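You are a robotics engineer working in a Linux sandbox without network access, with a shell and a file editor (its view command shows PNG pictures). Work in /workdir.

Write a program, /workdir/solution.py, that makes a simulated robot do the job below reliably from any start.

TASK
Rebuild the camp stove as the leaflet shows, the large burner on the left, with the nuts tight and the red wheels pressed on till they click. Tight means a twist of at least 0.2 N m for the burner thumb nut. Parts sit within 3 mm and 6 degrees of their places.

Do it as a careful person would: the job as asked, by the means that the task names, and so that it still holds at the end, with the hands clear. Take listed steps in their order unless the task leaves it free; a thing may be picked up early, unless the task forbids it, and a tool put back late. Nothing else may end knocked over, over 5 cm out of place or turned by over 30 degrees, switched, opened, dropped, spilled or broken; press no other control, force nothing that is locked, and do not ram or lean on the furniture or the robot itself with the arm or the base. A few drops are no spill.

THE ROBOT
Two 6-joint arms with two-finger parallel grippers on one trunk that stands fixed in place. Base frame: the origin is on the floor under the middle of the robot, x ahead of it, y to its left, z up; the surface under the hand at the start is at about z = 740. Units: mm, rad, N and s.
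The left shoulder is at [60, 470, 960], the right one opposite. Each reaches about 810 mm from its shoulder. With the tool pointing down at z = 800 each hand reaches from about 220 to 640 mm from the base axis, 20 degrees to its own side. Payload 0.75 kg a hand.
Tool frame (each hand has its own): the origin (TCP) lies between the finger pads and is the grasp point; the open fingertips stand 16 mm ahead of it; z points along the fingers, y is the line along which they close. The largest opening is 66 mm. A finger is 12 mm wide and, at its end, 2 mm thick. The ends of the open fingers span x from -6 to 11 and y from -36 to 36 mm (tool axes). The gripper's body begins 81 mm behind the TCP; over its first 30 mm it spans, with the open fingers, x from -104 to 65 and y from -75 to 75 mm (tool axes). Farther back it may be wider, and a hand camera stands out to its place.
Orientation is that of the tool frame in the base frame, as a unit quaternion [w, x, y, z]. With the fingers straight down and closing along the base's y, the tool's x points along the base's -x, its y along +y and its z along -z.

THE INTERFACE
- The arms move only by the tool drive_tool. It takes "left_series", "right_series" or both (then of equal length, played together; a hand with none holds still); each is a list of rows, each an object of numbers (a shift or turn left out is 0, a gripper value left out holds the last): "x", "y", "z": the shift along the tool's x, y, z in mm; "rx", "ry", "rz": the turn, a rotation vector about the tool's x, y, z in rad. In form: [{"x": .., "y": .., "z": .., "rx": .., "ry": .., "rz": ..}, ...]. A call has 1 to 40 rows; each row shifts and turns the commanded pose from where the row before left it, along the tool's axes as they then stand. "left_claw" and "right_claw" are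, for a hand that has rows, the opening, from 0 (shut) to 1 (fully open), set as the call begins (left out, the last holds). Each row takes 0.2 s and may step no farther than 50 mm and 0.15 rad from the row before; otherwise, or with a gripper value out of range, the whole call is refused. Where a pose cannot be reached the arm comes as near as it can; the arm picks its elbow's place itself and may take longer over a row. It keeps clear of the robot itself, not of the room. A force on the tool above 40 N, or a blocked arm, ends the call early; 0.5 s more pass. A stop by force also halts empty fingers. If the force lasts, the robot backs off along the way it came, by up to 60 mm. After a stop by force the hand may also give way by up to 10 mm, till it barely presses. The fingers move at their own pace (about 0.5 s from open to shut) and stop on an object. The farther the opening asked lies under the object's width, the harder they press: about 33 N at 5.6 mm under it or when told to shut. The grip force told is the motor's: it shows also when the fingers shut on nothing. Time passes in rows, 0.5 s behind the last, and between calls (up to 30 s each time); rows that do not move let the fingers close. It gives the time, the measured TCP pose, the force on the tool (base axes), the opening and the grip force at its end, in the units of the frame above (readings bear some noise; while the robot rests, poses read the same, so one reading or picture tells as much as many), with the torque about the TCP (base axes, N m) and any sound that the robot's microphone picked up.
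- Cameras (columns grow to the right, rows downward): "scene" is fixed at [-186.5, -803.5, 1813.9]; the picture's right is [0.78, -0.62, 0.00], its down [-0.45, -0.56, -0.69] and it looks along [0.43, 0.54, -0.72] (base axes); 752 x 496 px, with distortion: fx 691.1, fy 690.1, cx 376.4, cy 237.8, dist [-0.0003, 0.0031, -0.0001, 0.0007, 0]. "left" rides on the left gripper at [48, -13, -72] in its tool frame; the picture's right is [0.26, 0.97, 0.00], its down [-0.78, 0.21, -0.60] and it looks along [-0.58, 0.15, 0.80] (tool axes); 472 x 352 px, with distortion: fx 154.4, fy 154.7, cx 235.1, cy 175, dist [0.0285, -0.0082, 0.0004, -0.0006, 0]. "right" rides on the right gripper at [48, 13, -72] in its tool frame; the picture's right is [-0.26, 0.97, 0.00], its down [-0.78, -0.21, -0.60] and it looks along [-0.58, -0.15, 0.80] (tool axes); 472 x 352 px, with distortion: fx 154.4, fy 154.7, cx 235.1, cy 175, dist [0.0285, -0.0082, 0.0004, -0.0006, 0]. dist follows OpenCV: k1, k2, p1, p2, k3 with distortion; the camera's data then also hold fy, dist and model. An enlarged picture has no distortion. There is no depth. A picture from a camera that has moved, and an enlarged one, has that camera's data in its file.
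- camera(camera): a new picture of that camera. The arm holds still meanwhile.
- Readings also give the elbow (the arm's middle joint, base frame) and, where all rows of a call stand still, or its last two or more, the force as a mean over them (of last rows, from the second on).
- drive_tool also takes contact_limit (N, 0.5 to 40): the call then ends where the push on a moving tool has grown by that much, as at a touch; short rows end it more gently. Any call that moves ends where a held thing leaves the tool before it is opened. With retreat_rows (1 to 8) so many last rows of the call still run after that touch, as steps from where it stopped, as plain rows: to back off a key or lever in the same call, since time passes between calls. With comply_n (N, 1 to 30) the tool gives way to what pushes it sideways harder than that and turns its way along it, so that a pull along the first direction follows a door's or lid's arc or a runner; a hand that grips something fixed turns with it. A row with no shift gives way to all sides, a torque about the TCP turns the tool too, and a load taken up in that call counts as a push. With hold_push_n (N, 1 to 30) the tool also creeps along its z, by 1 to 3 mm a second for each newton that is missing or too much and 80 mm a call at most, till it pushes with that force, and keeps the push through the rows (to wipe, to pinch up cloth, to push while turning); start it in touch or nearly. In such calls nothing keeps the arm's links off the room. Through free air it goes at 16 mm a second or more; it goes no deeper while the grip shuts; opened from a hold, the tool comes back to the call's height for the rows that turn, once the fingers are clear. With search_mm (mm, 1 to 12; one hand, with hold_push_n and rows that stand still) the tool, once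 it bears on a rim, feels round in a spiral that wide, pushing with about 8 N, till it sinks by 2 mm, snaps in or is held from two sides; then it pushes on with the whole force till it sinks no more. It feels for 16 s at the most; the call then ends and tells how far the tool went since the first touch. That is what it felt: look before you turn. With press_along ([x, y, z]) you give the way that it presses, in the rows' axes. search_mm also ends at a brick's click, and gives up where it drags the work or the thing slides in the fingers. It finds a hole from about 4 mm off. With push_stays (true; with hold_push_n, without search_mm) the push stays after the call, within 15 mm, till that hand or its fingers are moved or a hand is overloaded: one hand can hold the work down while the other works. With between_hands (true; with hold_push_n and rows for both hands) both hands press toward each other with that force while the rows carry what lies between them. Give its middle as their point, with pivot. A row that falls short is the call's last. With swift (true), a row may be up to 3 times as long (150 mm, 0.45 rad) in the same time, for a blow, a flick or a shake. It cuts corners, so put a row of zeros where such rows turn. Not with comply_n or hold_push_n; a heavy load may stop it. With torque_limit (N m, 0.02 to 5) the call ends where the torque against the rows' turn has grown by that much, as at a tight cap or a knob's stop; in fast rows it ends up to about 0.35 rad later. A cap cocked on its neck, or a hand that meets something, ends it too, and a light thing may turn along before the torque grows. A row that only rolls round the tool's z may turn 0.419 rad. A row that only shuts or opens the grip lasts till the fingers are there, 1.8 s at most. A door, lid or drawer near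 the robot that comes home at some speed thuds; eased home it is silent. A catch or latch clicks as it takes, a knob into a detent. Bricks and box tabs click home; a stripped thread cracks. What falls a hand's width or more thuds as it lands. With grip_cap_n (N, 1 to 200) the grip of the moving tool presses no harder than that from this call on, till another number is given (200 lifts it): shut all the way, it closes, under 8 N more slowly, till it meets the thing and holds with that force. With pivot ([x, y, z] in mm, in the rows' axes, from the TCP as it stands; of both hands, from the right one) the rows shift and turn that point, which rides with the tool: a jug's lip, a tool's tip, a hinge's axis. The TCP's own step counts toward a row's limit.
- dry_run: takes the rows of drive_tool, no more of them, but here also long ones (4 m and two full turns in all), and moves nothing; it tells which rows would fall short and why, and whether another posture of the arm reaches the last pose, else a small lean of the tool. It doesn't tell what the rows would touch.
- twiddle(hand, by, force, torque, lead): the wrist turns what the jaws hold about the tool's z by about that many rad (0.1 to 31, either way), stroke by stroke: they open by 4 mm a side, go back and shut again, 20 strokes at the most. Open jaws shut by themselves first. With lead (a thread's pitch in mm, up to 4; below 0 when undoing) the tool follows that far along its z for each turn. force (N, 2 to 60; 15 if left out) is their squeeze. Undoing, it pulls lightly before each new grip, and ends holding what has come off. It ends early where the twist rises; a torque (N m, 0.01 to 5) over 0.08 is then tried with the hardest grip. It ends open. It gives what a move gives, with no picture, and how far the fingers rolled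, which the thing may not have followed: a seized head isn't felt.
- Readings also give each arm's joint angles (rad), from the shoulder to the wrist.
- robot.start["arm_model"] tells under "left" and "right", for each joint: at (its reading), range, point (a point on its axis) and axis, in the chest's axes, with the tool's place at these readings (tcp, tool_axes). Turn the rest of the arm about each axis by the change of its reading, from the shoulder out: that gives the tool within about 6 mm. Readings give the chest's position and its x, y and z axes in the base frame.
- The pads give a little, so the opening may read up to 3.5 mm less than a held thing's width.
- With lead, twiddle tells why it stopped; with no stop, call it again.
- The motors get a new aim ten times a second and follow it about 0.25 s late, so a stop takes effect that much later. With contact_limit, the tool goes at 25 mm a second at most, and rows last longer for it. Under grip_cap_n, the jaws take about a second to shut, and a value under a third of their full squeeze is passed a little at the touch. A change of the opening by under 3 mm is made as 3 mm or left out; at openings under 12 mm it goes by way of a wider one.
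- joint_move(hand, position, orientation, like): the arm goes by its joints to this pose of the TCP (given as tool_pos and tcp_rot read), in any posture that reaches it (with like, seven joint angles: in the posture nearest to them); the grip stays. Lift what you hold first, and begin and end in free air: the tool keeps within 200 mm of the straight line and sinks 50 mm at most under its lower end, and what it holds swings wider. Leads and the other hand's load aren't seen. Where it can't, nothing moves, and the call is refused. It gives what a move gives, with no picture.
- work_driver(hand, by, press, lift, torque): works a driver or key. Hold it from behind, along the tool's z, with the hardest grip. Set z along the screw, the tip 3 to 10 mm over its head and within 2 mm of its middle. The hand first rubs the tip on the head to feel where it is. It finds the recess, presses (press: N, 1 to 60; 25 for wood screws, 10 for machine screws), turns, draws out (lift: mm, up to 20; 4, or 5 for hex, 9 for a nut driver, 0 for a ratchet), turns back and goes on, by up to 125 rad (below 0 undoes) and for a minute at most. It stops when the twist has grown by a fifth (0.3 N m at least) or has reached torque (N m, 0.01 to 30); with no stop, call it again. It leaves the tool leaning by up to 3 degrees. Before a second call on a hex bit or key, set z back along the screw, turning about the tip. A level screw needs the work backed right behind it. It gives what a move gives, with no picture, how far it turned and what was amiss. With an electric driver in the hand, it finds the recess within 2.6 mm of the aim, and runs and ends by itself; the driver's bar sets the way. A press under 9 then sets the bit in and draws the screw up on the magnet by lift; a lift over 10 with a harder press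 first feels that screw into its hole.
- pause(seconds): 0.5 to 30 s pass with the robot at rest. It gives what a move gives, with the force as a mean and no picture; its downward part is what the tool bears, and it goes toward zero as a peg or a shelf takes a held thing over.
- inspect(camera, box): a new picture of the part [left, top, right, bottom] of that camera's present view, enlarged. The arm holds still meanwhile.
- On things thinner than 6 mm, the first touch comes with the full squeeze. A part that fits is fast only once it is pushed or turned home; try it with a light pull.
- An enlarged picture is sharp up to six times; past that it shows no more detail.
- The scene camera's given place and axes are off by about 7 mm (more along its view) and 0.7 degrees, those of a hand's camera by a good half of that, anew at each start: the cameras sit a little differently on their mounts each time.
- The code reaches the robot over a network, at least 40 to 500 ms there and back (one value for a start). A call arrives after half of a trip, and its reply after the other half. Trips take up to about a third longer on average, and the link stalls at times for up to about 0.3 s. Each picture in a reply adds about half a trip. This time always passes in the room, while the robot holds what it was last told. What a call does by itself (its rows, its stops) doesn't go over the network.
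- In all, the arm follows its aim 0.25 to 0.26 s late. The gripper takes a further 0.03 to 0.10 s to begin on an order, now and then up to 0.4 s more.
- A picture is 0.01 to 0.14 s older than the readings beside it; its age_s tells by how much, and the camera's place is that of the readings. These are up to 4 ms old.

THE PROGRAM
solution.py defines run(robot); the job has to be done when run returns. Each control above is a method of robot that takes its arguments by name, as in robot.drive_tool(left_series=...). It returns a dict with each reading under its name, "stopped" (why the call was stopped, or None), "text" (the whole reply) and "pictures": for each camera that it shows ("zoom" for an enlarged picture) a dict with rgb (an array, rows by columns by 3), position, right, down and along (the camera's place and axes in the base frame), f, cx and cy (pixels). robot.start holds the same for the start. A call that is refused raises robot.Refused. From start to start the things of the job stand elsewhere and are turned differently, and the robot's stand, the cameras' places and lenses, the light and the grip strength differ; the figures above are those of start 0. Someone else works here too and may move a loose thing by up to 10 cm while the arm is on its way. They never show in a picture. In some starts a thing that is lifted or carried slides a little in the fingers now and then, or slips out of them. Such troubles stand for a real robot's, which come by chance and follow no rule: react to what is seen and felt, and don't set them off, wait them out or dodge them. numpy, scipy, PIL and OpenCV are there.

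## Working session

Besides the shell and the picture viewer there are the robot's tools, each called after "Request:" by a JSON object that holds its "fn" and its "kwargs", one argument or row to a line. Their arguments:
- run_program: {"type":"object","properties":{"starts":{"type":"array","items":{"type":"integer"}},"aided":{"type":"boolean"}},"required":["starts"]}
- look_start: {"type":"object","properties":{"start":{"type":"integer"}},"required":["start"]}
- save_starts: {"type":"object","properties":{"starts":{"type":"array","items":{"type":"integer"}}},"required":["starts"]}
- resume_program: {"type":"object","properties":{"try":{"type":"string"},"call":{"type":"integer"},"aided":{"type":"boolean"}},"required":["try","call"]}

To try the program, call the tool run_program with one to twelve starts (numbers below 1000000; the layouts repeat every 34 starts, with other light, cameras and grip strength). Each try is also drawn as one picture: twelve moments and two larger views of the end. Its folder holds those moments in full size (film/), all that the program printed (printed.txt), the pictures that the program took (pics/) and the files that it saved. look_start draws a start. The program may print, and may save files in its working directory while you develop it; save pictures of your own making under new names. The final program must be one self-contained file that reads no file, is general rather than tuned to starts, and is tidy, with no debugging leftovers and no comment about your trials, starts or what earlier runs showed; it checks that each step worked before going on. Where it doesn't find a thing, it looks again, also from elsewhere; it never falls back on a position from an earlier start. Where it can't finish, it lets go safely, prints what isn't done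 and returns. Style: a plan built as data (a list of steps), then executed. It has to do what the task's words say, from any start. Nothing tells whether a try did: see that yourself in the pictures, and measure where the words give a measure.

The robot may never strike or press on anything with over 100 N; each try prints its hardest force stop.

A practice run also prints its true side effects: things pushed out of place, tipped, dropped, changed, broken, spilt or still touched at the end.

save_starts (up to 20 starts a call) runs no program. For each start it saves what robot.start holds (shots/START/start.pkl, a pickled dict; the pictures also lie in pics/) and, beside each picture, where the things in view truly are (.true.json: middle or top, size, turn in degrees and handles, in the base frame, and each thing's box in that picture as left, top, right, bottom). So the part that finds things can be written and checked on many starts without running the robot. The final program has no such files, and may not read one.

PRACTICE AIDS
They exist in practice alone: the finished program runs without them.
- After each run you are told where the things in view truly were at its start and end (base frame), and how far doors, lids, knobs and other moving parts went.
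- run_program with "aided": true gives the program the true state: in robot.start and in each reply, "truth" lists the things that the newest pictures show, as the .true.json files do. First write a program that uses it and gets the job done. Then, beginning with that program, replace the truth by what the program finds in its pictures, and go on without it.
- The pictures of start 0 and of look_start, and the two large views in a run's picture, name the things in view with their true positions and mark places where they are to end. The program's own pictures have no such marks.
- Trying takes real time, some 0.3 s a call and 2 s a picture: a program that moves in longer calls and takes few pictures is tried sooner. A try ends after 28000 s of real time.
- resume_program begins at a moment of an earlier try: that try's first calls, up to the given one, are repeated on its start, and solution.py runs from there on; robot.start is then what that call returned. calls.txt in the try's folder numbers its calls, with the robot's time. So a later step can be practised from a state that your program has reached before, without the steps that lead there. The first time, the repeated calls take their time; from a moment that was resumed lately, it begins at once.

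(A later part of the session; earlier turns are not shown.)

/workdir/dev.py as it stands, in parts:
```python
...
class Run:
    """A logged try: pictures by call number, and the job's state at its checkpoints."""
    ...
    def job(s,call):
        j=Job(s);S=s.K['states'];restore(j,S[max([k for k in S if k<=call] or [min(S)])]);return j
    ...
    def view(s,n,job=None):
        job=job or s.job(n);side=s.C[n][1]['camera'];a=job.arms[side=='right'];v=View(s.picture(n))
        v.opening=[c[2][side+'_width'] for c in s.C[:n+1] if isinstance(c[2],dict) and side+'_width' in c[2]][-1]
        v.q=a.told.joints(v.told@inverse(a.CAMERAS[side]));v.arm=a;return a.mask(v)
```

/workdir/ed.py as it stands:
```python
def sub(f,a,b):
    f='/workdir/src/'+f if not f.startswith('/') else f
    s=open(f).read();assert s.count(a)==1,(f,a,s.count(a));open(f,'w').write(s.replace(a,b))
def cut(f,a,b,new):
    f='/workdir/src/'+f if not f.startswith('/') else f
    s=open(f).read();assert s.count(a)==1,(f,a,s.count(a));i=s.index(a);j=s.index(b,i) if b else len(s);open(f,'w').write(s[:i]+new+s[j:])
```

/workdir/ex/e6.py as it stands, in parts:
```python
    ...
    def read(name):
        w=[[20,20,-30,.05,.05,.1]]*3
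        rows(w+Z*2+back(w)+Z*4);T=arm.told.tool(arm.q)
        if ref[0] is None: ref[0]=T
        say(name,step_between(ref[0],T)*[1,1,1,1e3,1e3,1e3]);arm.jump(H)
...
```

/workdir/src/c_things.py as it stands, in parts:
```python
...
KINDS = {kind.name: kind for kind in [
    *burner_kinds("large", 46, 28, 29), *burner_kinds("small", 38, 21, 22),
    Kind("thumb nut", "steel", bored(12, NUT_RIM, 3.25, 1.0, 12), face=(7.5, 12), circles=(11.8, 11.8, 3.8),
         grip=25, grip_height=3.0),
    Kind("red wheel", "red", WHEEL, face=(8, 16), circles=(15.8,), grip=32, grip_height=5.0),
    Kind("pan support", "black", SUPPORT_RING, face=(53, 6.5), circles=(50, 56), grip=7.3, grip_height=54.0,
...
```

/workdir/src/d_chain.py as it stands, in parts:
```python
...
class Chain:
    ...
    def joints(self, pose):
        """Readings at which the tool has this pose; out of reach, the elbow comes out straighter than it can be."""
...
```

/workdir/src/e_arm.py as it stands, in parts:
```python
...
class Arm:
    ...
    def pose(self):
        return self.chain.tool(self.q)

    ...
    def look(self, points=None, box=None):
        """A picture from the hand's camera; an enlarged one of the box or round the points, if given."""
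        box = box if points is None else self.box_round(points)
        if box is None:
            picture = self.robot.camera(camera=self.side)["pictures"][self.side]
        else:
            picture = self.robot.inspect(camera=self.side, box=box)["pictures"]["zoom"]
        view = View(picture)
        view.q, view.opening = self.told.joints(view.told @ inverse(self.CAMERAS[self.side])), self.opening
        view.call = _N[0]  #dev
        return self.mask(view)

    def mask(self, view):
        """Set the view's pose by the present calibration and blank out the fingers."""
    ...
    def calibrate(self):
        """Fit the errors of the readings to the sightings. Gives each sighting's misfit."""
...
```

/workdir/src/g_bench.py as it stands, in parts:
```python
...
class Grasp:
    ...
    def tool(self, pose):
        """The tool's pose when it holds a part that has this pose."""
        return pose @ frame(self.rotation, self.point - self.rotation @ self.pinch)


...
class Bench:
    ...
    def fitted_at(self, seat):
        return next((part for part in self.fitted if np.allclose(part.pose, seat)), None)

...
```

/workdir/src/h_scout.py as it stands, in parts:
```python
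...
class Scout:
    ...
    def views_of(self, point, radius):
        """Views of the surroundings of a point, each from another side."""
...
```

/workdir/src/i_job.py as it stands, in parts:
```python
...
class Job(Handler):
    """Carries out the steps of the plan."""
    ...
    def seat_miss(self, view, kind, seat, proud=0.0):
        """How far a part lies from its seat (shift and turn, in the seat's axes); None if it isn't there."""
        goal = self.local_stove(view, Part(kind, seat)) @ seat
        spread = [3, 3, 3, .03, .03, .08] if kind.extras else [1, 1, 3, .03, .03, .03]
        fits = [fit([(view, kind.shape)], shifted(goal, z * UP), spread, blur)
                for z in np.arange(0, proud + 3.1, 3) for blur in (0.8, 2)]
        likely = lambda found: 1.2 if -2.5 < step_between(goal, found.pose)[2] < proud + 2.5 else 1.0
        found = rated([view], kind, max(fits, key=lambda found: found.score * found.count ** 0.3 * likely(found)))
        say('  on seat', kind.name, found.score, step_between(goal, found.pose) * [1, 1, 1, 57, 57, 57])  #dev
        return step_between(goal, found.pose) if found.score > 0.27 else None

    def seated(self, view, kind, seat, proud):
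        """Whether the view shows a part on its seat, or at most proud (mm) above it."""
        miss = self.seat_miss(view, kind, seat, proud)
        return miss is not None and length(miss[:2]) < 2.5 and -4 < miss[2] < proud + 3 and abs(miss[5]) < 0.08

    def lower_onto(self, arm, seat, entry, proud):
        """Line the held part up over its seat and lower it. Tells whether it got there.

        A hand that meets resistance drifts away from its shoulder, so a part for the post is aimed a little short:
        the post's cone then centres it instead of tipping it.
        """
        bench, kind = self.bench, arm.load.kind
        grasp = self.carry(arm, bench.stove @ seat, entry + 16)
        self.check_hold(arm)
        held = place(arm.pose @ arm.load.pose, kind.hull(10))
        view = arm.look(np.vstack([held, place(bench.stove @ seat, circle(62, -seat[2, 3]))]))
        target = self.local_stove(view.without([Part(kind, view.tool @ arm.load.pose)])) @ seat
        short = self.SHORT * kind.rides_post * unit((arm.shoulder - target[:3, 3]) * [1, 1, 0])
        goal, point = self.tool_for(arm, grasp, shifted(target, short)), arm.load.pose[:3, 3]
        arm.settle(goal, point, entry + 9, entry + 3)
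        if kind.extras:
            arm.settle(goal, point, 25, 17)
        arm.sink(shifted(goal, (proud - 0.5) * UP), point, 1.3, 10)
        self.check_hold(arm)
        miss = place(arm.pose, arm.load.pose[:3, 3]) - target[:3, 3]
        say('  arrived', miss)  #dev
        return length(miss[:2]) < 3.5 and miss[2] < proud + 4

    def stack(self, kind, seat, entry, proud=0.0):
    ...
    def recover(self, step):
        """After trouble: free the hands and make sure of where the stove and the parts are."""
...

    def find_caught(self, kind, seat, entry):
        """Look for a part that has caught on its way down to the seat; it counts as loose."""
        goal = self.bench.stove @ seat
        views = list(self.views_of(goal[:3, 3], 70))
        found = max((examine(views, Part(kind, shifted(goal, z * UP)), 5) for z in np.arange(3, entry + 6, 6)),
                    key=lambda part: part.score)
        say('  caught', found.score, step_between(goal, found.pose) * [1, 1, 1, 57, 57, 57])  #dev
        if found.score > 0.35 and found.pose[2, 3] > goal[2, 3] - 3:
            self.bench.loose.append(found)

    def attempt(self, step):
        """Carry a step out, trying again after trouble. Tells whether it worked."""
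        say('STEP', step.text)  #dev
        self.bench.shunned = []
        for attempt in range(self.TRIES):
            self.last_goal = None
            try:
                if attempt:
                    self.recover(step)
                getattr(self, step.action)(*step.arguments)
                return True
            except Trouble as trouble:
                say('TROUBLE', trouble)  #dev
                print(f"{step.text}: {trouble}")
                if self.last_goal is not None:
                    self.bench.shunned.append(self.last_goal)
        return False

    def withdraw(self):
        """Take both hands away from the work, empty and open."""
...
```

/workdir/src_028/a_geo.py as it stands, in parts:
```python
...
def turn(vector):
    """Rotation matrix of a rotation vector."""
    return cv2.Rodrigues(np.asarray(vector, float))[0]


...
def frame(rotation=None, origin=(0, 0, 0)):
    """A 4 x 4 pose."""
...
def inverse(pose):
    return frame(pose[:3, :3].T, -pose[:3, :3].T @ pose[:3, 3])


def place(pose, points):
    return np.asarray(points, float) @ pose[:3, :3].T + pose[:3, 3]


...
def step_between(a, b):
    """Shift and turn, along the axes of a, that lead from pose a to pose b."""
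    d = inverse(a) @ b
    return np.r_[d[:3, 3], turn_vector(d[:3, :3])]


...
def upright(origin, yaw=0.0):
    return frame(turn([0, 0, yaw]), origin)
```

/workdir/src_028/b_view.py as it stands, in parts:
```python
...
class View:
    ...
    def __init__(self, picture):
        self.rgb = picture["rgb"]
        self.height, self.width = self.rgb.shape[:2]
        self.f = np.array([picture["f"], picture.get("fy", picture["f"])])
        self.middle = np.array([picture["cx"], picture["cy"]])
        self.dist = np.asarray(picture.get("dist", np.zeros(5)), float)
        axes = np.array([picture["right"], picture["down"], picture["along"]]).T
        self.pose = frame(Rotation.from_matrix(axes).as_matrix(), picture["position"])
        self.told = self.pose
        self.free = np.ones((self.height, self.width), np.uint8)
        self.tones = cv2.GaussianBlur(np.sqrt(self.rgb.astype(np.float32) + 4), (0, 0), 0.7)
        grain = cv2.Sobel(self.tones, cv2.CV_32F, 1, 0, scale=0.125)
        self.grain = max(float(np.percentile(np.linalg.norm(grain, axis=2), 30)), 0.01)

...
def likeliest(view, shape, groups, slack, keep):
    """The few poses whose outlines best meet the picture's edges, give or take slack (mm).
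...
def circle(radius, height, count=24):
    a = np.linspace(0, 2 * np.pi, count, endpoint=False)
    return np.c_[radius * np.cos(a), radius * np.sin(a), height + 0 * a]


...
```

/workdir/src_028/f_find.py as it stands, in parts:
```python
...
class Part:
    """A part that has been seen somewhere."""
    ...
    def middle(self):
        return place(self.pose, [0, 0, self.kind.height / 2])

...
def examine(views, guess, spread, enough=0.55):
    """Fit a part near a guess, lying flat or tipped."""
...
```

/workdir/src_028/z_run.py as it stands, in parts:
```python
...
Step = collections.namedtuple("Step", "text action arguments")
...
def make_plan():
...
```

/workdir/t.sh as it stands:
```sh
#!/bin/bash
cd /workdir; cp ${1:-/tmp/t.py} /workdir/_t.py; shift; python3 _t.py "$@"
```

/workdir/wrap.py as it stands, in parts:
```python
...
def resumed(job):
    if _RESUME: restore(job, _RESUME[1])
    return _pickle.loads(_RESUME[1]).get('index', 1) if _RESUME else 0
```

```bash
cd /workdir && grep -n "thumb nut\|stroke\|tight\|TROUBLE" runs/033_start69/say.txt | cut -c1-220 | sed -n 1,140p
```

```text
39:[68 132s]   part thumb nut [ 342.61 -625.98  749.62] 6.19 0.78
48:[68 132s]   part thumb nut [436.89 252.78 754.81] 2.53 0.65
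219:[319 588s] STEP screw the thumb nut tight on the large burner
222:[319 588s] fetch thumb nut right Grasp 0.15 [ 342.61 -625.98  749.62] direct
223:[321 599s]   close look thumb nut 0.74 [ 342.9  -628.23  748.55] [ 0.3  -2.25 -1.08] 1.32
224:[323 607s]   close look thumb nut 0.06 [ 343.83 -631.5   741.91] [ 0.92 -3.27 -6.64] 31.95
225:[323 607s] TROUBLE the thumb nut is not where it was
228:[332 623s]   on seat thumb nut 0.13 [-0.99 -0.32 -1.15  1.41 -1.   -0.03]
230:[334 626s]   on seat thumb nut 0.13 [-0.53 -0.04  6.31  4.09 -1.03  0.01]
232:[336 632s]   on seat thumb nut 0.14 [-0.1  -0.17  6.77 -1.47 -3.2  -0.02]
233:[338 638s]   part thumb nut [ 266.9  -598.67  748.71] 2.64 0.77
236:[338 638s] fetch thumb nut right Grasp 0.15 [ 266.9  -598.67  748.71] direct
237:[340 648s]   close look thumb nut 0.77 [ 267.5  -599.26  747.78] [ 0.6  -0.59 -0.94] 0.46
238:[342 656s]   close look thumb nut 0.74 [ 267.82 -598.7   747.79] [0.32 0.55 0.02] 1.51
247:[358 681s]   on seat thumb nut 0.54 [ 0.49  0.31  7.   -1.45 -0.22 -0.13]
248:[358 681s] tighten right 0.15 51
250:[360 686s]   on seat thumb nut 0.52 [ 0.05 -0.42  6.19 -1.33  0.46 -0.59]
254:[368 701s]    stroke 50 39.92 [-0.   -0.69 -0.65] []
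256:[376 720s]    stroke 50 36.92 [ 0.23 -0.15  0.42] []
258:[379 728s]   on seat thumb nut 0.64 [-0.11  0.49  5.67  0.41  0.56  0.05]
261:[385 740s]    stroke 50 33.92 [-0.02  0.03 -0.64] []
263:[393 758s]    stroke 50 30.92 [-0.25  0.79  1.39] []
265:[396 766s]   on seat thumb nut 0.61 [-0.14  0.7   4.99  0.37  0.19  0.06]
268:[402 778s]    stroke 50 27.92 [ 0.19  0.14 -1.17] []
270:[410 797s]    stroke 50 24.92 [-0.28  0.83 -0.31] []
272:[413 805s]   on seat thumb nut 0.64 [ 0.02  0.42  3.63  0.16 -0.41 -0.01]
275:[419 817s]    stroke 50 21.92 [-0.34  0.66 -1.01] []
277:[427 836s]    stroke 50 18.92 [-0.55  1.43 -0.63] []
279:[430 844s]   on seat thumb nut 0.59 [-0.03  0.21  2.58 -0.29 -0.03 -0.01]
282:[436 855s]    stroke 50 15.92 [-0.24  0.48 -2.54] []
284:[444 874s]    stroke 50 12.92 [-0.29  0.12  0.73] []
286:[447 883s]   on seat thumb nut 0.63 [-0.14  0.52  1.89  0.04  0.19 -0.02]
289:[453 894s]    stroke 50 9.92 [-0.32  0.8  -1.36] []
291:[462 914s]    stroke 50 6.92 [-0.18  0.92  0.75] [2, -5]
293:[465 922s]   on seat thumb nut 0.62 [-0.04  0.33  0.85 -0.08  0.07 -0.  ]
296:[507 967s]    stroke 50 3.92 [0.32 0.37 1.2 ] [1, 13, 11, 13, 11, 13, 12, 7, 17, 13, 19, 20, 22, 23, 19, 22, 20, 11, 12, 12, 7, 2, 6, 12, 23, 24, 26, 21, 32, 27, 21, 19, 17, 10, 11, 1, 13, 19, 25, 36]
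298:[560 1027s]    stroke 49 0.98 [-0.26  0.29  0.11] [16, 9, 5, 9, 19, 27, 27, 33, 25, 20, 15, 8, 5, 3, 9, 16, 22, 33, 33, 24, 22, 14, 7, 1, 1, 12, 19, 30, 22, 21, 17, 14, 4, 8, 9, 19, 24, 25, 23, 17, 17, 10, 6, 2, 13, 
299:[562 1034s] tight after 41.94 0.98
301:[565 1037s]   on seat thumb nut 0.53 [-0.53  1.24  3.66 -3.35 -0.81  0.05]
303:[565 1037s] TROUBLE the thumb nut binds before it is down
305:[572 1050s] tighten right 0.42 51
307:[574 1056s]   on seat thumb nut 0.63 [-0.32  0.68  0.9   0.5   0.58  0.03]
312:[593 1082s]    stroke 50 6.67 [0.   1.5  1.05] [5, 16, 13, 11, 4, 6, -6, 16, 26, 31, 27, 21]
314:[647 1142s]    stroke 50 3.67 [-0.1   0.96  1.66] [7, 8, 16, 25, 29, 19, 19, 15, 9, 6, 0, 16, 17, 31, 20, 14, 18, 13, 5, -2, 3, 18, 23, 25, 20, 9, 12, 5, 1, -2, 1, 20, 27, 20, 16, 12, 7, 2, -1, 8, 19, 28, 21, 19, 17,
316:[650 1150s]   on seat thumb nut 0.58 [-0.2   0.38  0.1   0.03  0.49  0.  ]
319:[687 1188s]    stroke 35 1.57 [ 2.79 -2.31  0.17] [18, 15, 12, 2, 5, 21, 20, 23, 22, 24, 10, 17, 6, -6, -1, 12, 22, 17, 18, 12, 8, 0, -2, 2, 9, 9, 17, 12, 6, 4, -2, -4, -1, 4, 19]
322:[702 1209s]    stroke 10 0.97 [-0.39  1.16  0.03] [29, 20, 22, 14, 7, 6, -3, 8, 14, 22]
323:[704 1213s] tight after 8.70 0.97
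325:[707 1216s]   on seat thumb nut 0.65 [-0.23  0.44  0.5   0.11  0.49  0.01]
329:[709 1222s] STEP screw the thumb nut tight on the small burner
331:[709 1222s] fetch thumb nut left Grasp 0.56 [436.89 252.78 754.81] direct
332:[712 1233s]   close look thumb nut 0.63 [436.57 253.07 755.94] [-0.32  0.29  1.14] 0.67
341:[730 1259s]   on seat thumb nut 0.67 [-0.22  0.2   5.37 -0.22 -0.06 -0.  ]
342:[730 1259s] tighten right 0.00 51
344:[733 1271s]   on seat thumb nut 0.56 [-0.02  0.2   6.46  0.49 -0.45 -0.21]
349:[743 1289s]    stroke 50 41.56 [ 0.57 -0.01 -1.7 ] []
351:[751 1308s]    stroke 50 38.56 [0.23 0.29 0.16] []
353:[754 1316s]   on seat thumb nut 0.58 [0.16 0.25 5.21 0.73 0.18 0.02]
356:[760 1327s]    stroke 50 33.75 [-0.72  1.34 -0.19] []
358:[768 1346s]    stroke 50 30.75 [0.53 0.22 0.21] []
360:[771 1354s]   on seat thumb nut 0.60 [ 0.34 -0.14  3.89 -0.59 -0.49 -0.1 ]
363:[777 1366s]    stroke 50 25.46 [ 0.51 -0.44  0.34] []
365:[785 1385s]    stroke 50 22.46 [ 0.63 -0.3   0.86] []
367:[788 1393s]   on seat thumb nut 0.65 [ 0.31  0.07  2.93  0.09 -0.68 -0.19]
370:[794 1404s]    stroke 50 19.38 [0.06 0.55 0.62] []
372:[802 1424s]    stroke 50 16.38 [ 0.9  -0.21  0.47] []
374:[805 1432s]   on seat thumb nut 0.64 [ 0.19  0.09  2.41 -0.14 -0.17 -0.03]
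377:[811 1444s]    stroke 50 13.38 [ 0.7  -0.27  0.45] []
379:[819 1463s]    stroke 50 10.38 [-0.2   0.49  0.4 ] []
381:[822 1471s]   on seat thumb nut 0.65 [ 0.24  0.25  1.62  0.55 -0.85 -0.02]
384:[829 1483s]    stroke 50 7.38 [0.16 0.35 0.57] [4, 4]
386:[842 1506s]    stroke 50 4.38 [ 0.57  0.14 -0.13] [2, 5, -1, -1, 0, -4, 1, 11, 11]
388:[845 1514s]   on seat thumb nut 0.66 [ 0.05  0.51  0.93  0.92 -0.58 -0.02]
391:[887 1558s]    stroke 50 1.38 [-0.09  0.08  0.67] [12, 16, 14, 21, 10, 16, 17, 14, 14, 11, 0, 5, 18, 15, 22, 24, 23, 24, 21, 19, 27, 27, 27, 29, 28, 26, 30, 16, 21, 16, 14, 5, 3, 12, 9, 23, 33, 24, 24, 21]
393:[910 1588s]    stroke 19 0.24 [-0.21  0.47  0.34] [5, 8, 19, 30, 28, 28, 21, 17, 18, 13, 6, 2, 9, 10, 24, 29, 21, 22, 17]
394:[912 1594s] tight after 40.14 0.24
396:[915 1596s]   on seat thumb nut 0.56 [-0.35  0.72  1.54  1.52  0.31 -0.16]
```

```bash
cd /workdir && cat > _e.py <<'E'
from ed import *
sub('src/e_arm.py','''        view.q, view.opening = self.told.joints(view.told @ inverse(self.CAMERAS[self.side])), self.opening
''','''        view.q, view.opening = self.q, self.opening
''')
sub('src/b_view.py','''        self.told = self.pose
''','')
sub('dev.py','''        v.q=a.told.joints(v.told@inverse(a.CAMERAS[side]));v.arm=a;return a.mask(v)''','''        S=[c[2] for c in s.C[:n+1] if isinstance(c[2],dict) and side+'_tcp_rot' in c[2]][-1];w,x,y,z=S[side+'_tcp_rot']
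        v.q=a.told.joints(v.pose@inverse(a.CAMERAS[side]) if int(s.d.split('/')[-1][:3])<34 else frame(Rotation.from_quat([x,y,z,w]).as_matrix(),S[side+'_tool_pos']));v.arm=a;return a.mask(v)''')
E
python3 _e.py; cat src/g_bench.py; cat wrap.py; cat src/z_run.py
```

```text
# ---------------------------------------------------------------- the workbench and how to grasp things on it

@functools.lru_cache(None)
def hand_points(side, opening):
    """Points on the skin of the fingers, the hand and its camera, in the tool's frame."""
    sections = np.array([(15.3, -0.5, 9.3, 0, 2), (-20, -13, 20, 3, 18), (-44, -23, 27, 5, 31), (-80, -27, 26, 7, 42)])
    points = []
    for z in (15.3, 10, 3, -5, -14, -24, -34, -44, -56, -68, -80):
        x0, x1, y0, y1 = (np.interp(-z, -sections[:, 0], sections[:, k]) for k in range(1, 5))
        points += [(x, sign * (opening / 2 + y), z) for sign in (-1, 1)
                   for x in np.linspace(x0, x1, 3 if z > 0 else 5) for y in np.linspace(y0, y1, 2 if z > -10 else 3)]
    boxes = [((-34, 34), (-75, 75), (-81, -111)), ((-104, -34), (-30, 30), (-81, -130)),
             ((-40, 40), (-40, 40), (-150, -230))]
    for xs, ys, zs in boxes:
        points += [(x, y, z) for x in np.linspace(*xs, 5) for y in np.linspace(*ys, 9 if ys[1] > 50 else 4) for z in zs]
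    camera = [(x, y, z) for x in (-8, 0, 8) for y in (-8, 8) for z in (0, -16)]
    return np.vstack([points, place(Arm.CAMERAS[side], camera)])


class Grasp:
    """A way to hold a part: the heading of the hand and its lean, in the part's own axes."""

    def __init__(self, kind, heading, lean):
        self.heading, self.lean, self.cost = heading, lean, 0.0
        self.rotation = aim(heading, lean)
        self.opening = min(kind.grip + 14, Arm.FULL_OPENING)
        along = 4.4 + 2.2 * np.clip(lean / 0.5, -1, 1)
        self.pinch = np.array([along, 0, 15.3])
        self.point = about_z(heading) @ [-30.0 if kind.extras else 0.0, 0, kind.grip_height]
        self.point[2] += max((9.3 - along) * np.sin(lean), -(along + 0.5) * np.sin(lean))

    def tool(self, pose):
        """The tool's pose when it holds a part that has this pose."""
        return pose @ frame(self.rotation, self.point - self.rotation @ self.pinch)


class Poke(Grasp):
    """A way to set the shut fingertips on a part, in its middle or on its near side, with the hand rolled."""

    def __init__(self, kind, heading, lean, roll, near_side):
        super().__init__(kind, heading, lean)
        self.rotation = self.rotation @ about_z(roll)
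        self.opening, self.pinch = 0.0, np.array([4.4 + 4.9 * min(lean / 0.15, 1), 0, 15.3])
        back, height = kind.ledge if near_side else (0.0, kind.height)
        self.point, self.near_side = about_z(heading) @ [-back, 0, height], near_side


def unspun(pose):
    """The pose of a round part, with no turn about its own axis."""
    return frame(shortest_turn(UP, pose[:3, 2]), pose[:3, 3])


class Bench:
    """What is known of the table: stove, leaflet, loose parts, fitted parts and where the boards lie."""

    LEANS = (-0.3, -0.15, 0.0, 0.15, 0.3, 0.42, 0.5, 0.56, 0.62, 0.7, 0.8, 0.9)
    MARGINS = (1.0, 4.0, 8.0, 14.0)
    DETOUR = 4.0

    def __init__(self):
        self.stove = self.leaflet = None
        self.loose, self.fitted, self.table_points, self.shunned = [], [], [], []
        self.grid = Grid((100, -760), (1000, 760), TABLE + 4, 2.0)
        self.wood, self.seen = (np.zeros(self.grid.points.shape[:2], np.float32) for _ in range(2))

    def missing(self):
        """How many parts of each kind are neither fitted nor known to lie somewhere."""
        counts = {kind: kind.count - sum(part.kind is kind for part in self.loose + self.fitted)
                  for kind in KINDS.values()}
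        return {kind: count for kind, count in counts.items() if count > 0}

    def stove_shape(self, placed=()):
        return Shape(STOVE_BODIES, [body for part in [*self.fitted, *placed] for body in part.kind.bodies(part.pose)])

    def mounted(self, skip=None):
        return [Part(part.kind, self.stove @ part.pose) for part in self.fitted if part is not skip]

    def fitted_at(self, seat):
        return next((part for part in self.fitted if np.allclose(part.pose, seat)), None)

    def screen(self, view, parts=()):
        """A copy of the view in which the stove, the leaflet and the given parts are blanked out."""
        view = view.without(self.mounted() + list(parts))
        view.cover(place(self.stove, STOVE_HULL))
        if self.leaflet is not None:
            view.cover(place(self.leaflet, LEAFLET_CORNERS))
        return view

    def note_ground(self, view):
        """Note where the view shows a wooden board and where the bare table."""
        view = self.screen(view, self.loose)
        colours, valid = self.grid.lay(view, view.rgb.astype(np.float32))
        weight = valid * (300 / np.linalg.norm(self.grid.points - view.pose[:3, 3], axis=2)) ** 4
        self.wood += weight * looks("wood", colours, view.paint)
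        self.seen += weight

    def ground(self):
        """A map of the height of the table and its boards; spots that were hidden follow their surroundings."""
        wood, seen = (cv2.blur(sums, (3, 3)) + 1e-3 * cv2.GaussianBlur(sums, (0, 0), 12)
                      for sums in (self.wood, self.seen))
        boards = cv2.morphologyEx((wood > 0.5 * seen).astype(np.uint8), cv2.MORPH_OPEN, np.ones((9, 9)))
        return np.where(boards, BOARD, TABLE).astype(np.float32)

    def painted(self, solids):
        """A map of how high these convex solids stand."""
        tops = np.zeros_like(self.wood)
        for solid in sorted(solids, key=lambda solid: solid[:, 2].max()):
            corners = np.rint(16 * (solid[:, 1::-1] - self.grid.low[::-1]) / self.grid.pitch).astype(np.int32)
            cv2.fillConvexPoly(tops, cv2.convexHull(corners), float(solid[:, 2].max()), shift=4)
        return tops

    def heights(self, skip=None):
        """A map of how high things stand, apart from the ground and from the part to skip."""
        solids = []
        if self.stove is not None:
            solids += [place(self.stove, STOVE_RIM), place(self.stove, GAS_INLET)]
            solids += [place(self.stove, circle(radius, top) + [x, y, 0]) for x in BURNER_X.values()
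                       for radius, top, y in ((49, 5.4, 0), (9, POST_TOP, 0), (3, STUD_TOP, 0), (9, 4, SPINDLE_Y),
                                              (3, SPINDLE_TOP, SPINDLE_Y))]
        if self.leaflet is not None:
            solids += [place(self.leaflet, [(x, y, 1.732 * (front + 3)) for x in (front, 300) for y in (-212, 212)])
                       for front in range(0, 150, 3)]
        for part in self.mounted(skip) + [part for part in self.loose if part is not skip]:
            solids += [place(part.pose, solid) for solid in part.kind.solids]
        return self.painted(solids)

    def widened(self, tops, margin):
        size = 2 * int(margin / self.grid.pitch) + 1
        return cv2.dilate(tops, cv2.getStructuringElement(cv2.MORPH_ELLIPSE, (size, size)))

    def route(self, arm, goal):
        """Poses that take the hand over everything on the table to the goal, with room for a load to swing."""
        points = hand_points(arm.side, Arm.FULL_OPENING)
        swing = np.zeros(len(points))
        if arm.load:
            load = np.vstack([place(arm.load.pose, arm.load.kind.hull()), arm.load.middle])
            points = np.vstack([points, load])
            swing = np.r_[swing, 0.35 * np.linalg.norm(load - arm.grasp.pinch, axis=1)]
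        tops = np.maximum(self.widened(self.heights(), 20), BOARD + 66) + 12
        start, end = arm.q, arm.chain.joints(goal)
        count = int(np.ceil(max(length((end - start) * [14, 12, 9, 7, 7, 7]), 1)))
        way = [arm.chain.tool(q) for q in np.linspace(start, end, count + 1)]
        for _ in range(2):
            skins = [place(pose, points) for pose in way]
            lifts = np.array([max((tops[self.grid.cells(skin)] + swing - skin[:, 2]).max(), 0) for skin in skins])
            apart = np.abs(np.arange(count + 1)[:, None] - np.arange(count + 1))
            lifts = np.maximum((lifts - 25 * np.maximum(apart - 1, 0)).max(1), 0)
            way = [arm.drawn_in(shifted(pose, lift * UP), -0.03) for pose, lift in zip(way, lifts)]
            if any(pose is None for pose in way):
                raise Trouble(f"no way for the {arm.side} arm")
        return straight(arm.pose, way[0], 25) + way[1:] + straight(way[-1], goal, 20)

    def judge(self, skip=None):
        """A function that gives the cost of the hand standing at a pose: infinite where it would hit something."""
        tops = self.heights(skip)
        maps, ground = [self.widened(tops, margin) for margin in self.MARGINS], self.widened(self.ground(), 3)

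        def cost(tool, points):
            tips = points[:, 2] > 15
            slack = np.where(points[:, 2] < -60, 1.0, 0.5)
            works_on_stove = abs(tops[self.grid.cells(tool[:3, 3])] - STOVE_TOP) < 1
            floor = np.where(works_on_stove & (points[:, 2] > 0), STOVE_TOP + 1, 0)
            points = place(tool, points)
            cells = self.grid.cells(points)
            hits = [((points[:, 2] < top[cells] + slack * margin) & (top[cells] > floor)).any()
                    for top, margin in zip(maps, self.MARGINS)]
            sunk = max((ground[cells] - points[:, 2])[tips].max() - 1.5, 0)
            return np.inf if hits[0] else np.dot(hits[1:], [6, 1.5, 0.4]) + 0.3 * sunk ** 2

        return cost

    def strain(self, arm, tool, rise):
        """The cost of a pose for the arm: infinite where it cannot stand there and rise from there."""
        if tool[2, 2] > -0.57:
            return np.inf
        q = np.array([arm.chain.joints(shifted(tool, height * UP)) for height in (-2, rise)])
        room = np.minimum(q - Chain.LOW, Chain.HIGH - q).min(0)
        if room.min() < 0 or np.ptp(q, axis=0).max() > 1:
            return np.inf
        cramped = (np.maximum(1 - room / [.2, .15, .35, .5, .3, .5], 0) ** 2).sum()
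        failed = sum(length((tool - pose)[:2, 3]) < 40 and length((tool - pose)[:3, :3]) < 0.35
                     for pose in self.shunned)
        return 4 * cramped + 0.15 * q[0, 5] ** 2 + 1.5 * failed

    def best_grasp(self, arm, kind, pose, lean, cost, rise=65.0):
        """The best grasp with one lean on a part at this pose, if there is any."""
        best = None
        for heading in np.arange(0, 2 * np.pi, np.pi / 2 if kind.extras else np.pi / 30):
            grasp = Grasp(kind, heading, lean)
            tool = grasp.tool(pose)
            grasp.cost = self.strain(arm, tool, rise) + 20 * tool[2, 1] ** 2 + lean ** 2 + 2 * max(-lean, 0)
            if grasp.cost < (best.cost if best else np.inf):
                grasp.cost += cost(tool, hand_points(arm.side, grasp.opening))
            if grasp.cost < (best.cost if best else np.inf):
                best = grasp
        return best

    def grasps(self, arms, kind, pose, cost):
        """The best grasp for each arm and lean that has one."""
        found = {(arm, lean): self.best_grasp(arm, kind, pose, lean, cost) for arm in arms for lean in self.LEANS
                 if length((pose[:3, 3] - arm.shoulder)[:2]) < 680 + 215 * np.sin(lean)}
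        return {key: grasp for key, grasp in found.items() if grasp}

    def resting_places(self, part):
        """Poses on level, free spots of the table or the stove where a part can be set down for a while."""
        tops = self.heights(part)
        surface = np.maximum(self.ground(), tops)
        level = self.widened(surface, part.kind.radius + 7) + self.widened(-surface, part.kind.foot + 5) < 1
        known = self.painted([np.array(self.table_points)]) > 0
        free = level & known & ((tops == 0) & (self.widened(self.seen, 60) > 0) | (np.abs(tops - STOVE_TOP) < 1))
        return [upright([*self.grid.points[row, column, :2], surface[row, column]])
                for row, column in 5 * np.argwhere(free[::5, ::5])]

    def transfer(self, arms, parts, seat, other_seat=None):
        """How to bring one of the parts to the seat, or a stage nearer to it: (part, arm, grasp, goal).

        If its twin has to go to another seat later, that counts too.
        """
        options = []
        for part in parts:
            ways, twins = self.ways(arms, part, seat), [twin for twin in parts if twin is not part]
            later = self.ways(arms, twins[0], other_seat) if ways and twins and other_seat is not None else []
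            options += [(way[0] + min([after[0] for after in later] + [60]), *way[1:]) for way in ways]
            say('   way cost', min([way[0] for way in ways] + [99]), min([after[0] for after in later] + [60]))  #dev
        if not options:
            raise Trouble(f"no hand can bring the {parts[0].kind.name} to its place")
        return min(options, key=lambda option: option[0])[1:]

    def ways(self, arms, part, seat):
        """The ways to begin moving a part to the seat, as (cost, part, arm, grasp, goal)."""
        cost = self.judge(part)
        picks, puts = (self.grasps(arms, part.kind, pose, cost) for pose in (part.pose, seat))
        ways = [(picks[key].cost + 2 * puts[key].cost, part, key[0], picks[key], seat) for key in picks if key in puts]
        least_pick, least_put = (min([grasp.cost for grasp in found.values()], default=np.inf)
                                 for found in (picks, puts))
        if min([way[0] for way in ways], default=np.inf) > least_pick + 2 * least_put + self.DETOUR:
            ways += self.relays(arms, part, picks, puts, cost)
        if not part.kind.extras and least_pick > 10:
            ways += [(way[0] + 2 * least_put, *way[1:]) for way in self.drags(arms, part, cost)]
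        return ways

    def relays(self, arms, part, picks, puts, cost):
        """Ways to set a part down where it can be taken anew, by the same hand or the other."""
        shoulders = [min(found, key=lambda key: found[key].cost)[0].shoulder for found in (picks, puts)]
        strained = lambda pose: sum((length((pose[:3, 3] - shoulder)[:2]) - 500) ** 2 for shoulder in shoulders)
        options, tried = [], []
        for spot in sorted(self.resting_places(part), key=strained):
            if len(options) < 12 and len(tried) < 40 and all(length(spot[:3, 3] - other) > 25 for other in tried):
                tried.append(spot[:3, 3])
                for yaw in np.arange(6) * np.pi / 12 if part.kind.extras else [0.0]:
                    rest = upright(spot[:3, 3], yaw)
                    there = self.grasps(arms, part.kind, rest, cost)
                    first = {key: picks[key].cost + there[key].cost for key in there if key in picks}
                    second = [there[key].cost + 2 * puts[key].cost for key in there if key in puts]
                    if first and second:
                        key = min(first, key=first.get)
                        options.append((first[key] + min(second) + self.DETOUR, part, key[0], picks[key], rest))
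        return options

    def toil(self, arm, grasp, pose, cost, rise=65.0):
        """The cost of one grasp on a part at this pose."""
        tool = grasp.tool(pose)
        strain = self.strain(arm, tool, rise) + grasp.lean ** 2 + 2 * max(-grasp.lean, 0)
        return strain + cost(tool, hand_points(arm.side, grasp.opening)) if strain < np.inf else strain

    def pokes(self, arm, kind, pose, cost, near_side=False):
        """The best few ways to set the fingertips on a part."""
        heading = arm.heading_to(pose[:3, 3]) - yaw_of(pose)
        pokes = [Poke(kind, heading + turned, lean, roll, near_side) for lean in np.arange(0, 0.91, 0.05)
                 for turned in np.arange(-6, 7) * 0.1 for roll in np.arange(-4, 5) * 0.22]
        for poke in pokes:
            poke.cost = self.toil(arm, poke, pose, cost)
        return sorted((poke for poke in pokes if poke.cost < np.inf), key=lambda poke: poke.cost)[:10]

    def drags(self, arms, part, cost):
        """Ways to drag a part that is hard to grasp to a spot where it is easier."""
        arm = min(arms, key=lambda arm: length(part.middle - arm.shoulder))
        start = upright(part.pose[:3, 3])
        pokes = [poke for near_side in (False, True)
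                 for poke in self.pokes(arm, part.kind, shifted(start, -4 * UP), cost, near_side)]
        blocked = self.widened(np.maximum(self.heights(part), self.ground()), part.kind.radius) > start[2, 3] + 4
        options, tried = [], []
        for spot in self.resting_places(part):
            way = spot[:3, 3] - start[:3, 3]
            if 15 < length(way) < 110 and abs(way[2]) < 4 and all(length(way - other) > 18 for other in tried):
                stages = [shifted(start, share * way * [1, 1, 0]) for share in np.linspace(0, 1, 5)]
                if any(blocked[self.grid.cells(stage[:3, 3])] for stage in stages[1:]):
                    continue
                tried.append(way)
                toil = [max(self.toil(arm, poke, shifted(stage, -4 * UP), cost) for stage in stages)
                        + 2 * poke.near_side for poke in pokes]
                picks = self.grasps([arm], part.kind, spot, cost) if min(toil, default=np.inf) < np.inf else {}
                if picks:
                    total = 0.5 * min(toil) + 2 * min(grasp.cost for grasp in picks.values()) + length(way) / 40 + 6
                    options.append((total, part, arm, pokes[np.argmin(toil)], stages[-1]))
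        return options

    def sweep(self, arms, part, step):
        """The arm and the grasps, step (rad) apart, of the best clockwise stroke round a fitted part."""
        kind, pose, cost, options = part.kind, self.stove @ part.pose, self.judge(part), []
        for arm in arms:
            for lean in self.LEANS:
                headings = arm.heading_to(pose[:3, 3]) - yaw_of(pose) - np.arange(-1.5, 1.51, step)
                grasps = [Grasp(kind, heading, lean) for heading in headings]
                toil = np.array([self.toil(arm, grasp, pose, cost, 30) for grasp in grasps])
                for limit in (2, 5, 10, 20):
                    ends = np.flatnonzero(np.diff(np.r_[0, toil < limit, 0])).reshape(-1, 2)
                    options += [(toil[a:b].max() + 8 / ((b - a - 1) * step), arm, grasps[a:b])
                                for a, b in ends if (b - a) * step > 0.5]
        if not options:
            raise Trouble(f"no hand can turn the {kind.name}")
        return min(options, key=lambda option: option[0])[1:]


# ---- development wrapper
import pickle as _pickle, time as _time, traceback as _traceback
class _Log:
    def __init__(s, robot):
        s._r = robot; s.Refused = robot.Refused; s.start = robot.start; s.calls = []
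        if _RESUME:
            s.start = _pickle.loads(_RESUME[0])
            for p in s.start['pictures'].values(): p['rgb'] = np.zeros((352, 472, 3), np.uint8)
        s.calls.append(('start', {}, s._bare(s.start), 0))
    def _bare(s, r):
        return {k: ({c: {a: b for a, b in p.items() if a != 'rgb'} for c, p in v.items()} if k == 'pictures' else v) for k, v in r.items()}
    def __getattr__(s, name):
        def call(**k):
            try:
                r = getattr(s._r, name)(**k)
            except s.Refused as e:
                s.calls.append((name, k, ('refused', str(e)), _time.process_time())); raise
            s.calls.append((name, k, s._bare(r), _time.process_time())); _N[0] = len(s.calls) - 1; _N[1] = r.get('clock', _N[1])
            return r
        return call
_N = [0, 0]
_KEEP = {}
def say(*a):
    with np.printoptions(suppress=True, precision=2, linewidth=200):
        with open('say.txt', 'a') as f: print(f'[{_N[0]} {_N[1]:.0f}s]', *[f'{x:.2f}' if isinstance(x, float) else x for x in a], file=f)
_run = run
def run(robot):
    log = _Log(robot)
    try:
        _run(log)
    except Exception:
        print(_traceback.format_exc())
    finally:
        if type(robot).__name__ != 'Replay':
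            _pickle.dump((log.calls, _KEEP), open('log.pkl', 'wb'))
def _state(job):
    P = lambda ps: [(p.kind.name, p.pose, p.score) for p in ps]
    b = job.bench
    return dict(arms=[dict({k: getattr(a, k) for k in ('mount', 'sightings', 'paints', 'learnt', 'command', 'q')}, errors=a.chain.errors) for a in job.arms],
                stove=b.stove, leaflet=b.leaflet, loose=P(b.loose), fitted=P(b.fitted), tp=b.table_points, wood=np.packbits(b.wood > 0.5 * b.seen), seen=np.packbits(b.seen > 0))
def checkpoint(job, index=0):
    _KEEP.setdefault('states', {})[_N[0]] = _pickle.dumps(dict(_state(job), index=index)); say('checkpoint', index)
def restore(job, s):
    s = _pickle.loads(s); b = job.bench; P = lambda ps: [Part(KINDS[n], p, c) for n, p, c in ps]
    for a, d in zip(job.arms, s['arms']):
        a.chain = Chain(a.shoulder, d.pop('errors')); a.__dict__.update(d)
    b.stove, b.leaflet, b.loose, b.fitted, b.table_points = s['stove'], s['leaflet'], P(s['loose']), P(s['fitted']), s['tp']
    U = lambda x: np.unpackbits(x)[:b.wood.size].reshape(b.wood.shape).astype(np.float32)
    b.wood, b.seen = U(s['wood']), U(s['seen'])
_RESUME = None
def resumed(job):
    if _RESUME: restore(job, _RESUME[1])
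    return _pickle.loads(_RESUME[1]).get('index', 1) if _RESUME else 0


# ---------------------------------------------------------------- the plan

Step = collections.namedtuple("Step", "text action arguments")

# The layers of a burner as the leaflet orders them, with the height of each one's seat.
LAYERS = [("dish", 5.4), ("ribbed ring", 17.4), ("plain ring", 25.4), ("ribbed ring", 33.4), ("plate", 41.4)]
NUT_SEAT, WHEEL_SEAT, SUPPORT_ENTRY = 49.4, 4.0, 62.0


def make_plan():
    burners = BURNER_X.items()
    plan = [Step("find the stove and its parts", "prepare", ())]
    plan += [Step(f"fit the {size} {layer} as layer {number}", "stack",
                  (KINDS[f"{size} {layer}"], upright([x, 0, height]), STUD_TOP - height))
             for number, (layer, height) in enumerate(LAYERS, 1) for size, x in burners]
    plan += [Step(f"screw the thumb nut tight on the {size} burner", "tighten",
                  (KINDS["thumb nut"], upright([x, 0, NUT_SEAT]), STUD_TOP - NUT_SEAT)) for size, x in burners]
    supports = {size: (KINDS["pan support"], upright([x, 0, 0], np.pi / 4), SUPPORT_ENTRY) for size, x in burners}
    plan += [Step(f"set a pan support round the {size} burner", "stack", supports[size]) for size in supports]
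    plan += [Step(f"press a red wheel on for the {size} burner", "press_on",
                  (KINDS["red wheel"], upright([x, SPINDLE_Y, WHEEL_SEAT]), SPINDLE_TOP - WHEEL_SEAT))
             for size, x in burners]
    plan += [Step(f"check the pan support of the {size} burner", "check", supports[size]) for size in supports]
    return plan


def run(robot):
    job, plan = Job(robot), make_plan()
    plan = plan[resumed(job):]  #dev
    while plan and job.attempt(plan[0]):
        plan.pop(0)
        checkpoint(job, len(make_plan()) - len(plan))  #dev
    job.withdraw()
    for step in plan:
        print("not done:", step.text)
    if not plan:
        print("The stove is rebuilt.")Traceback (most recent call last):
  File "/workdir/_e.py", line 2, in <module>
    sub('src/e_arm.py','''        view.q, view.opening = self.told.joints(view.told @ inverse(self.CAMERAS[self.side])), self.opening
    ~~~^^^^^^^^^^^^^^^^^^^^^^^^^^^^^^^^^^^^^^^^^^^^^^^^^^^^^^^^^^^^^^^^^^^^^^^^^^^^^^^^^^^^^^^^^^^^^^^^^^^^^^^^^^^^^^^^^^^^^^^^^^^^^^
    ''','''        view.q, view.opening = self.q, self.opening
    ^^^^^^^^^^^^^^^^^^^^^^^^^^^^^^^^^^^^^^^^^^^^^^^^^^^^^^^^^^
    ''')
    ^^^^
  File "/workdir/ed.py", line 3, in sub
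    s=open(f).read();assert s.count(a)==1,(f,a,s.count(a));open(f,'w').write(s.replace(a,b))
      ~~~~^^^
FileNotFoundError: [Errno 2] No such file or directory: '/workdir/src/src/e_arm.py'
```

```bash
cd /workdir && sed -i "s#'src/#'#; s#sub('dev.py'#sub('../dev.py'#" _e.py && python3 _e.py && cat > _e.py <<'E'
from ed import *
cut('i_job.py','    def find_caught(','    def attempt(','''    def find_caught(self, kind, seat, entry):
        """Look for a part that has caught on its way down or has fallen onto the burner; it counts as loose."""
        goal = self.bench.stove @ seat
        views = list(self.views_of(goal[:3, 3], 70))
        places = np.mgrid[-24:25:4, -24:25:4, 0:entry + 6:5].reshape(3, -1).T
        tilts = np.vstack([np.zeros(3), circle(0.2, 0, 6), circle(0.4, 0, 9)])
        groups = [[goal @ frame(turn(tilt), at) for at in places] for tilt in tilts]
        found = [examine(views, Part(kind, guess), 5, 0.0)
                 for view in views for guess in likeliest(view, kind.shape, groups, 3, 4)]
        for part in found: say('  caught', part.score, step_between(goal, part.pose) * [1, 1, 1, 57, 57, 57])  #dev
        found = [part for part in found if part.score > 0.38 and part.pose[2, 3] > goal[2, 3] - 3]
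        self.bench.loose += sorted(found, key=lambda part: part.score)[-1:]

''')
E
python3 _e.py; grep -n "caught" runs/*/say.txt | cut -c1-150; cat > /tmp/t.py <<'E'
from dev import *
import dev
def say(*a):
    print(*[f'{x:.2f}' if isinstance(x, float) else x for x in a])
dev.say=say
R=Run('033_start39')
for N in ((655,657,659),(790,792,794),(582,584,586),(717,719,721)):
    print([R.C[n][0] for n in N])
    j=R.job(N[0]);V=[R.view(n,j) for n in N];j.views_of=lambda p,r:V
    t=time.time();j.find_caught(KINDS['thumb nut'],upright([-80,0,49.4]),8.1);print(time.time()-t)
E
./t.sh
```

```text
runs/028_start24/say.txt:435:[899 1920s]   caught 0.12 [ 3.92  0.88 12.22 -4.73 -5.04 12.16]
runs/033_start39/say.txt:379:[659 1240s]   caught 0.32 [  9.02   0.61   4.42 -18.21 -48.53  21.75]
runs/033_start39/say.txt:422:[794 1488s]   caught 0.19 [ 0.85  3.21  5.25 -0.02 14.52 -1.33]
['inspect', 'inspect', 'inspect']
  caught 0.20 [ 2.19  2.67  7.18 18.49  0.61  7.12]
  caught 0.72 [ 5.33  1.23  7.03 -7.36 25.17 -2.92]
  caught 0.72 [ 5.34  1.24  7.02 -7.95 24.99 -5.6 ]
  caught 0.35 [  9.72   6.22   1.25  33.56 -35.83  11.14]
  caught 0.73 [ 5.33  1.22  7.04 -5.74 25.53  3.55]
  caught 0.47 [ 4.98  3.03  5.03 -6.63 26.77 -4.18]
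  caught 0.72 [ 5.33  1.21  7.04 -5.46 25.71  5.53]
  caught 0.72 [ 5.33  1.23  7.04 -6.08 25.51  2.76]
  caught 0.32 [  8.72   2.06   2.53   3.06 -43.62   0.73]
  caught 0.29 [  5.9    2.62   7.46  12.53 -42.78 -11.33]
  caught 0.29 [  5.07   7.03   6.39  30.09 -38.98   4.28]
  caught 0.30 [  8.78   1.51   7.03  -5.23 -57.21   5.36]
1.15157151222229
['inspect', 'inspect', 'inspect']
  caught 0.66 [11.09  8.64  2.07 -0.77  1.25 -2.35]
  caught 0.66 [11.15  8.63  2.04 -0.92  1.11  2.74]
  caught 0.67 [11.1   8.62  2.09 -0.82  1.21 -1.36]
  caught 0.66 [11.12  8.62  2.06 -0.73  1.24 12.56]
  caught 0.66 [11.09  8.64  2.07 -0.77  1.25 -2.35]
  caught 0.25 [10.2   1.96  9.38 -4.81  3.3  -1.13]
  caught 0.66 [11.14  8.64  2.06 -0.79  1.15  5.74]
  caught 0.66 [11.12  8.63  2.07 -0.77  1.23  7.06]
  caught 0.66 [11.09  8.65  2.07 -0.74  1.26 -1.28]
  caught 0.66 [11.14  8.65  2.04 -0.85  1.15  3.25]
  caught 0.26 [ 3.33  7.12  8.92 -2.81  4.82  1.27]
  caught 0.66 [11.13  8.64  2.07 -0.7   1.18  8.3 ]
1.1225602626800537
['inspect', 'inspect', 'inspect']
  caught 0.20 [ 1.77  2.32  7.22 15.57  0.03  4.75]
  caught 0.69 [ 5.41  1.12  7.1  -7.74 25.23 -3.51]
  caught 0.69 [ 5.41  1.12  7.1  -7.91 25.16 -4.33]
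  caught 0.28 [ 10.22   7.22   0.86  35.68 -34.5   -4.2 ]
  caught 0.67 [ 5.4   1.1   7.13 -6.31 25.61  2.56]
  caught 0.39 [ 4.51  4.08  3.95 -4.94 30.67  1.61]
  caught 0.69 [ 5.41  1.11  7.11 -7.84 25.16 -4.03]
  caught 0.29 [ 7.29  5.62  8.85 40.38 -5.59 19.64]
  caught 0.23 [  6.16   0.26   9.44   1.79 -45.8   -5.71]
  caught 0.29 [ 10.76   5.5    4.86  21.83 -51.26   6.63]
  caught 0.27 [  4.66   5.17   6.27  26.18 -34.25  -3.61]
  caught 0.69 [ 5.42  1.12  7.1  -7.49 25.28 -2.5 ]
1.137620210647583
['inspect', 'inspect', 'inspect']
  caught 0.68 [11.06  8.54  2.1  -0.97  1.28 -0.96]
  caught 0.68 [11.13  8.55  2.06 -1.09  1.01  0.17]
  caught 0.68 [11.08  8.55  2.09 -0.93  1.22  2.82]
  caught 0.68 [11.05  8.54  2.1  -1.01  1.27 -0.49]
  caught 0.68 [11.07  8.53  2.09 -1.01  1.24 -1.21]
  caught 0.68 [11.08  8.54  2.09 -0.97  1.19  3.02]
  caught 0.28 [11.66  3.51  7.37 -4.46 -0.73  2.62]
  caught 0.19 [ 9.21  3.84  8.06  0.21 12.1  -2.51]
  caught 0.68 [11.12  8.54  2.08 -1.    1.12 -0.17]
  caught 0.68 [11.12  8.54  2.07 -1.09  1.05  0.17]
  caught 0.23 [ 3.59  7.28  8.9  -1.88  4.85  4.12]
  caught 0.68 [11.09  8.55  2.08 -0.98  1.12  1.41]
1.1519904136657715
```

```bash
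cd /workdir && cat build.py; ls ex; sed -n '584,590p;719,723p' runs/033_start39/calls.txt | cut -c1-150; python3 - <<'E'
import glob,re
import numpy as np
A={}
for f in sorted(glob.glob('runs/0[23][389]_start*/say.txt')):
    if 'start39' in f: continue
    step=''
    L=open(f).read().split('\n')
    for i,l in enumerate(L):
        if 'STEP' in l: step=re.sub(r'.*STEP (fit the|screw the|set a|press a|check the) (large |small )?','',l).split(' as ')[0][:11]
        if 'arrived' in l:
            A.setdefault(step,[]).append([float(x) for x in l.split('[')[2].strip('] ').split()])
np.set_printoptions(suppress=True,precision=2,linewidth=200)
for k,v in A.items():
    v=np.array(v);print(k,len(v),np.sort(v[:,2])[-8:],np.sort(np.hypot(v[:,0],v[:,1]))[-8:])
E
```

```text
import sys,glob,re,pickle
# build.py [dev|final|main.py] [RUN CALL]
mode=sys.argv[1] if len(sys.argv)>1 else 'dev'
src=''.join(open(f).read() for f in sorted(glob.glob('/workdir/src/[a-y]_*.py')))
if mode=='final':
    src+=open('/workdir/src/z_run.py').read()
    src=''.join(l for l in src.splitlines(True) if not l.rstrip().endswith('#dev'))
else:
    src+=open('/workdir/src/z_run.py').read()+('' if mode=='dev' else open(mode).read())+open('/workdir/wrap.py').read()
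    if len(sys.argv)>2:
        C,K=pickle.load(open(sorted(glob.glob(f'/workdir/runs/{sys.argv[2]}*'))[0]+'/log.pkl','rb'))
        st={k:v for k,v in C[0][2].items() if k!='truth'}
        src+=f'_RESUME = ({pickle.dumps(st)!r}, {K["states"][int(sys.argv[3])]!r})\n'
compile(src,'solution.py','exec')
import symtable,builtins
import dis
def names(c):
    yield from (i.argval for i in dis.get_instructions(c) if i.opname=='LOAD_GLOBAL')
    for k in c.co_consts:
        if hasattr(k,'co_code'): yield from names(k)
g={};exec(compile(src,'solution.py','exec'),g)
bad={n for n in names(compile(src,'s','exec')) if n not in g and not hasattr(builtins,n)};assert not bad,bad
open('/workdir/solution.py','w').write(src)
print(len(src.splitlines()),'lines')
e1.py
e2.py
e3.py
e4.py
e5.py
e6.py
e7.py
e8.py
ring.py
tight.py
tight2.py
584 1098.6 s inspect
585 1103.8 s drive_tool
586 1104.0 s inspect
587 1107.9 s drive_tool
588 1108.2 s inspect
589 1112.3 s drive_tool
590 1112.5 s inspect
719 1348.5 s inspect
720 1353.8 s drive_tool
721 1354.0 s inspect
722 1357.8 s drive_tool
723 1358.0 s inspect
dish 68 [0.76 0.8  0.81 0.84 0.84 0.94 1.08 1.36] [1.74 1.82 1.82 1.86 2.14 2.15 2.16 2.37]
ribbed ring 136 [1.2  1.21 1.27 1.35 1.44 1.47 1.52 3.62] [1.74 1.75 1.8  1.81 1.9  2.05 2.06 2.17]
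plain ring 73 [ 0.99  1.22  1.97 10.91 10.96 11.   11.49 11.62] [2.18 2.26 2.3  2.31 2.34 2.69 2.91 2.92]
plate 69 [0.49 0.5  0.51 0.51 0.52 0.57 0.69 0.74] [1.86 1.86 2.03 2.93 3.02 3.32 3.44 3.87]
thumb nut t 69 [6.43 6.45 6.49 6.53 6.68 6.71 6.87 7.51] [1.27 1.27 1.31 1.34 1.46 1.53 2.31 6.49]
pan support 69 [1.43 1.45 1.47 1.53 1.77 1.87 1.99 2.17] [2.52 2.53 2.55 2.91 2.92 3.03 3.04 4.77]
red wheel o 69 [1.75 1.75 1.79 1.83 2.15 2.62 3.2  6.25] [2.3  2.37 2.47 2.65 2.83 3.19 3.24 4.36]
```

```bash
cd /workdir && cat > _e.py <<'E'
from ed import *
sub('i_job.py','''        return step_between(goal, found.pose) if found.score > 0.27 else None''','''        return step_between(goal, found.pose) if found.score > (0.27 if kind.rides_post else 0.38) else None''')
sub('i_job.py','''miss[2] < proud + 4
''','''miss[2] < proud + 3
''')
E
python3 _e.py; cat > ex/caught.py <<'E'


def run(robot):
    job = Job(robot)
    plan = make_plan()[resumed(job):]
    left = job.arms[0]
    left.sightings = [(left.told.joints(left.told.tool(q) @ frame(None, [3, -.94, -4.2])), s, w) for q, s, w in left.sightings]
    say(left.calibrate(), left.chain.errors)
    job.bench.loose = [p for p in job.bench.loose if not (p.kind.name == "thumb nut" and (p.middle[1] > 0 or BOTH))]
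    job.last_seen = place(job.bench.stove, [-80, 0, 50])
    job.recover(plan[0])
    kind, seat, entry = plan[0].arguments
    say('loose', [(p.kind.name, p.middle) for p in job.bench.loose])
    step = Step("nut", "stack", (kind, seat, entry, 6.0))
    while not job.bench.fitted_at(seat) and job.attempt(step):
        pass
    job.withdraw()
BOTH = False
E
python3 build.py ex/caught.py 033_start39 456
```

```text
2075 lines
```

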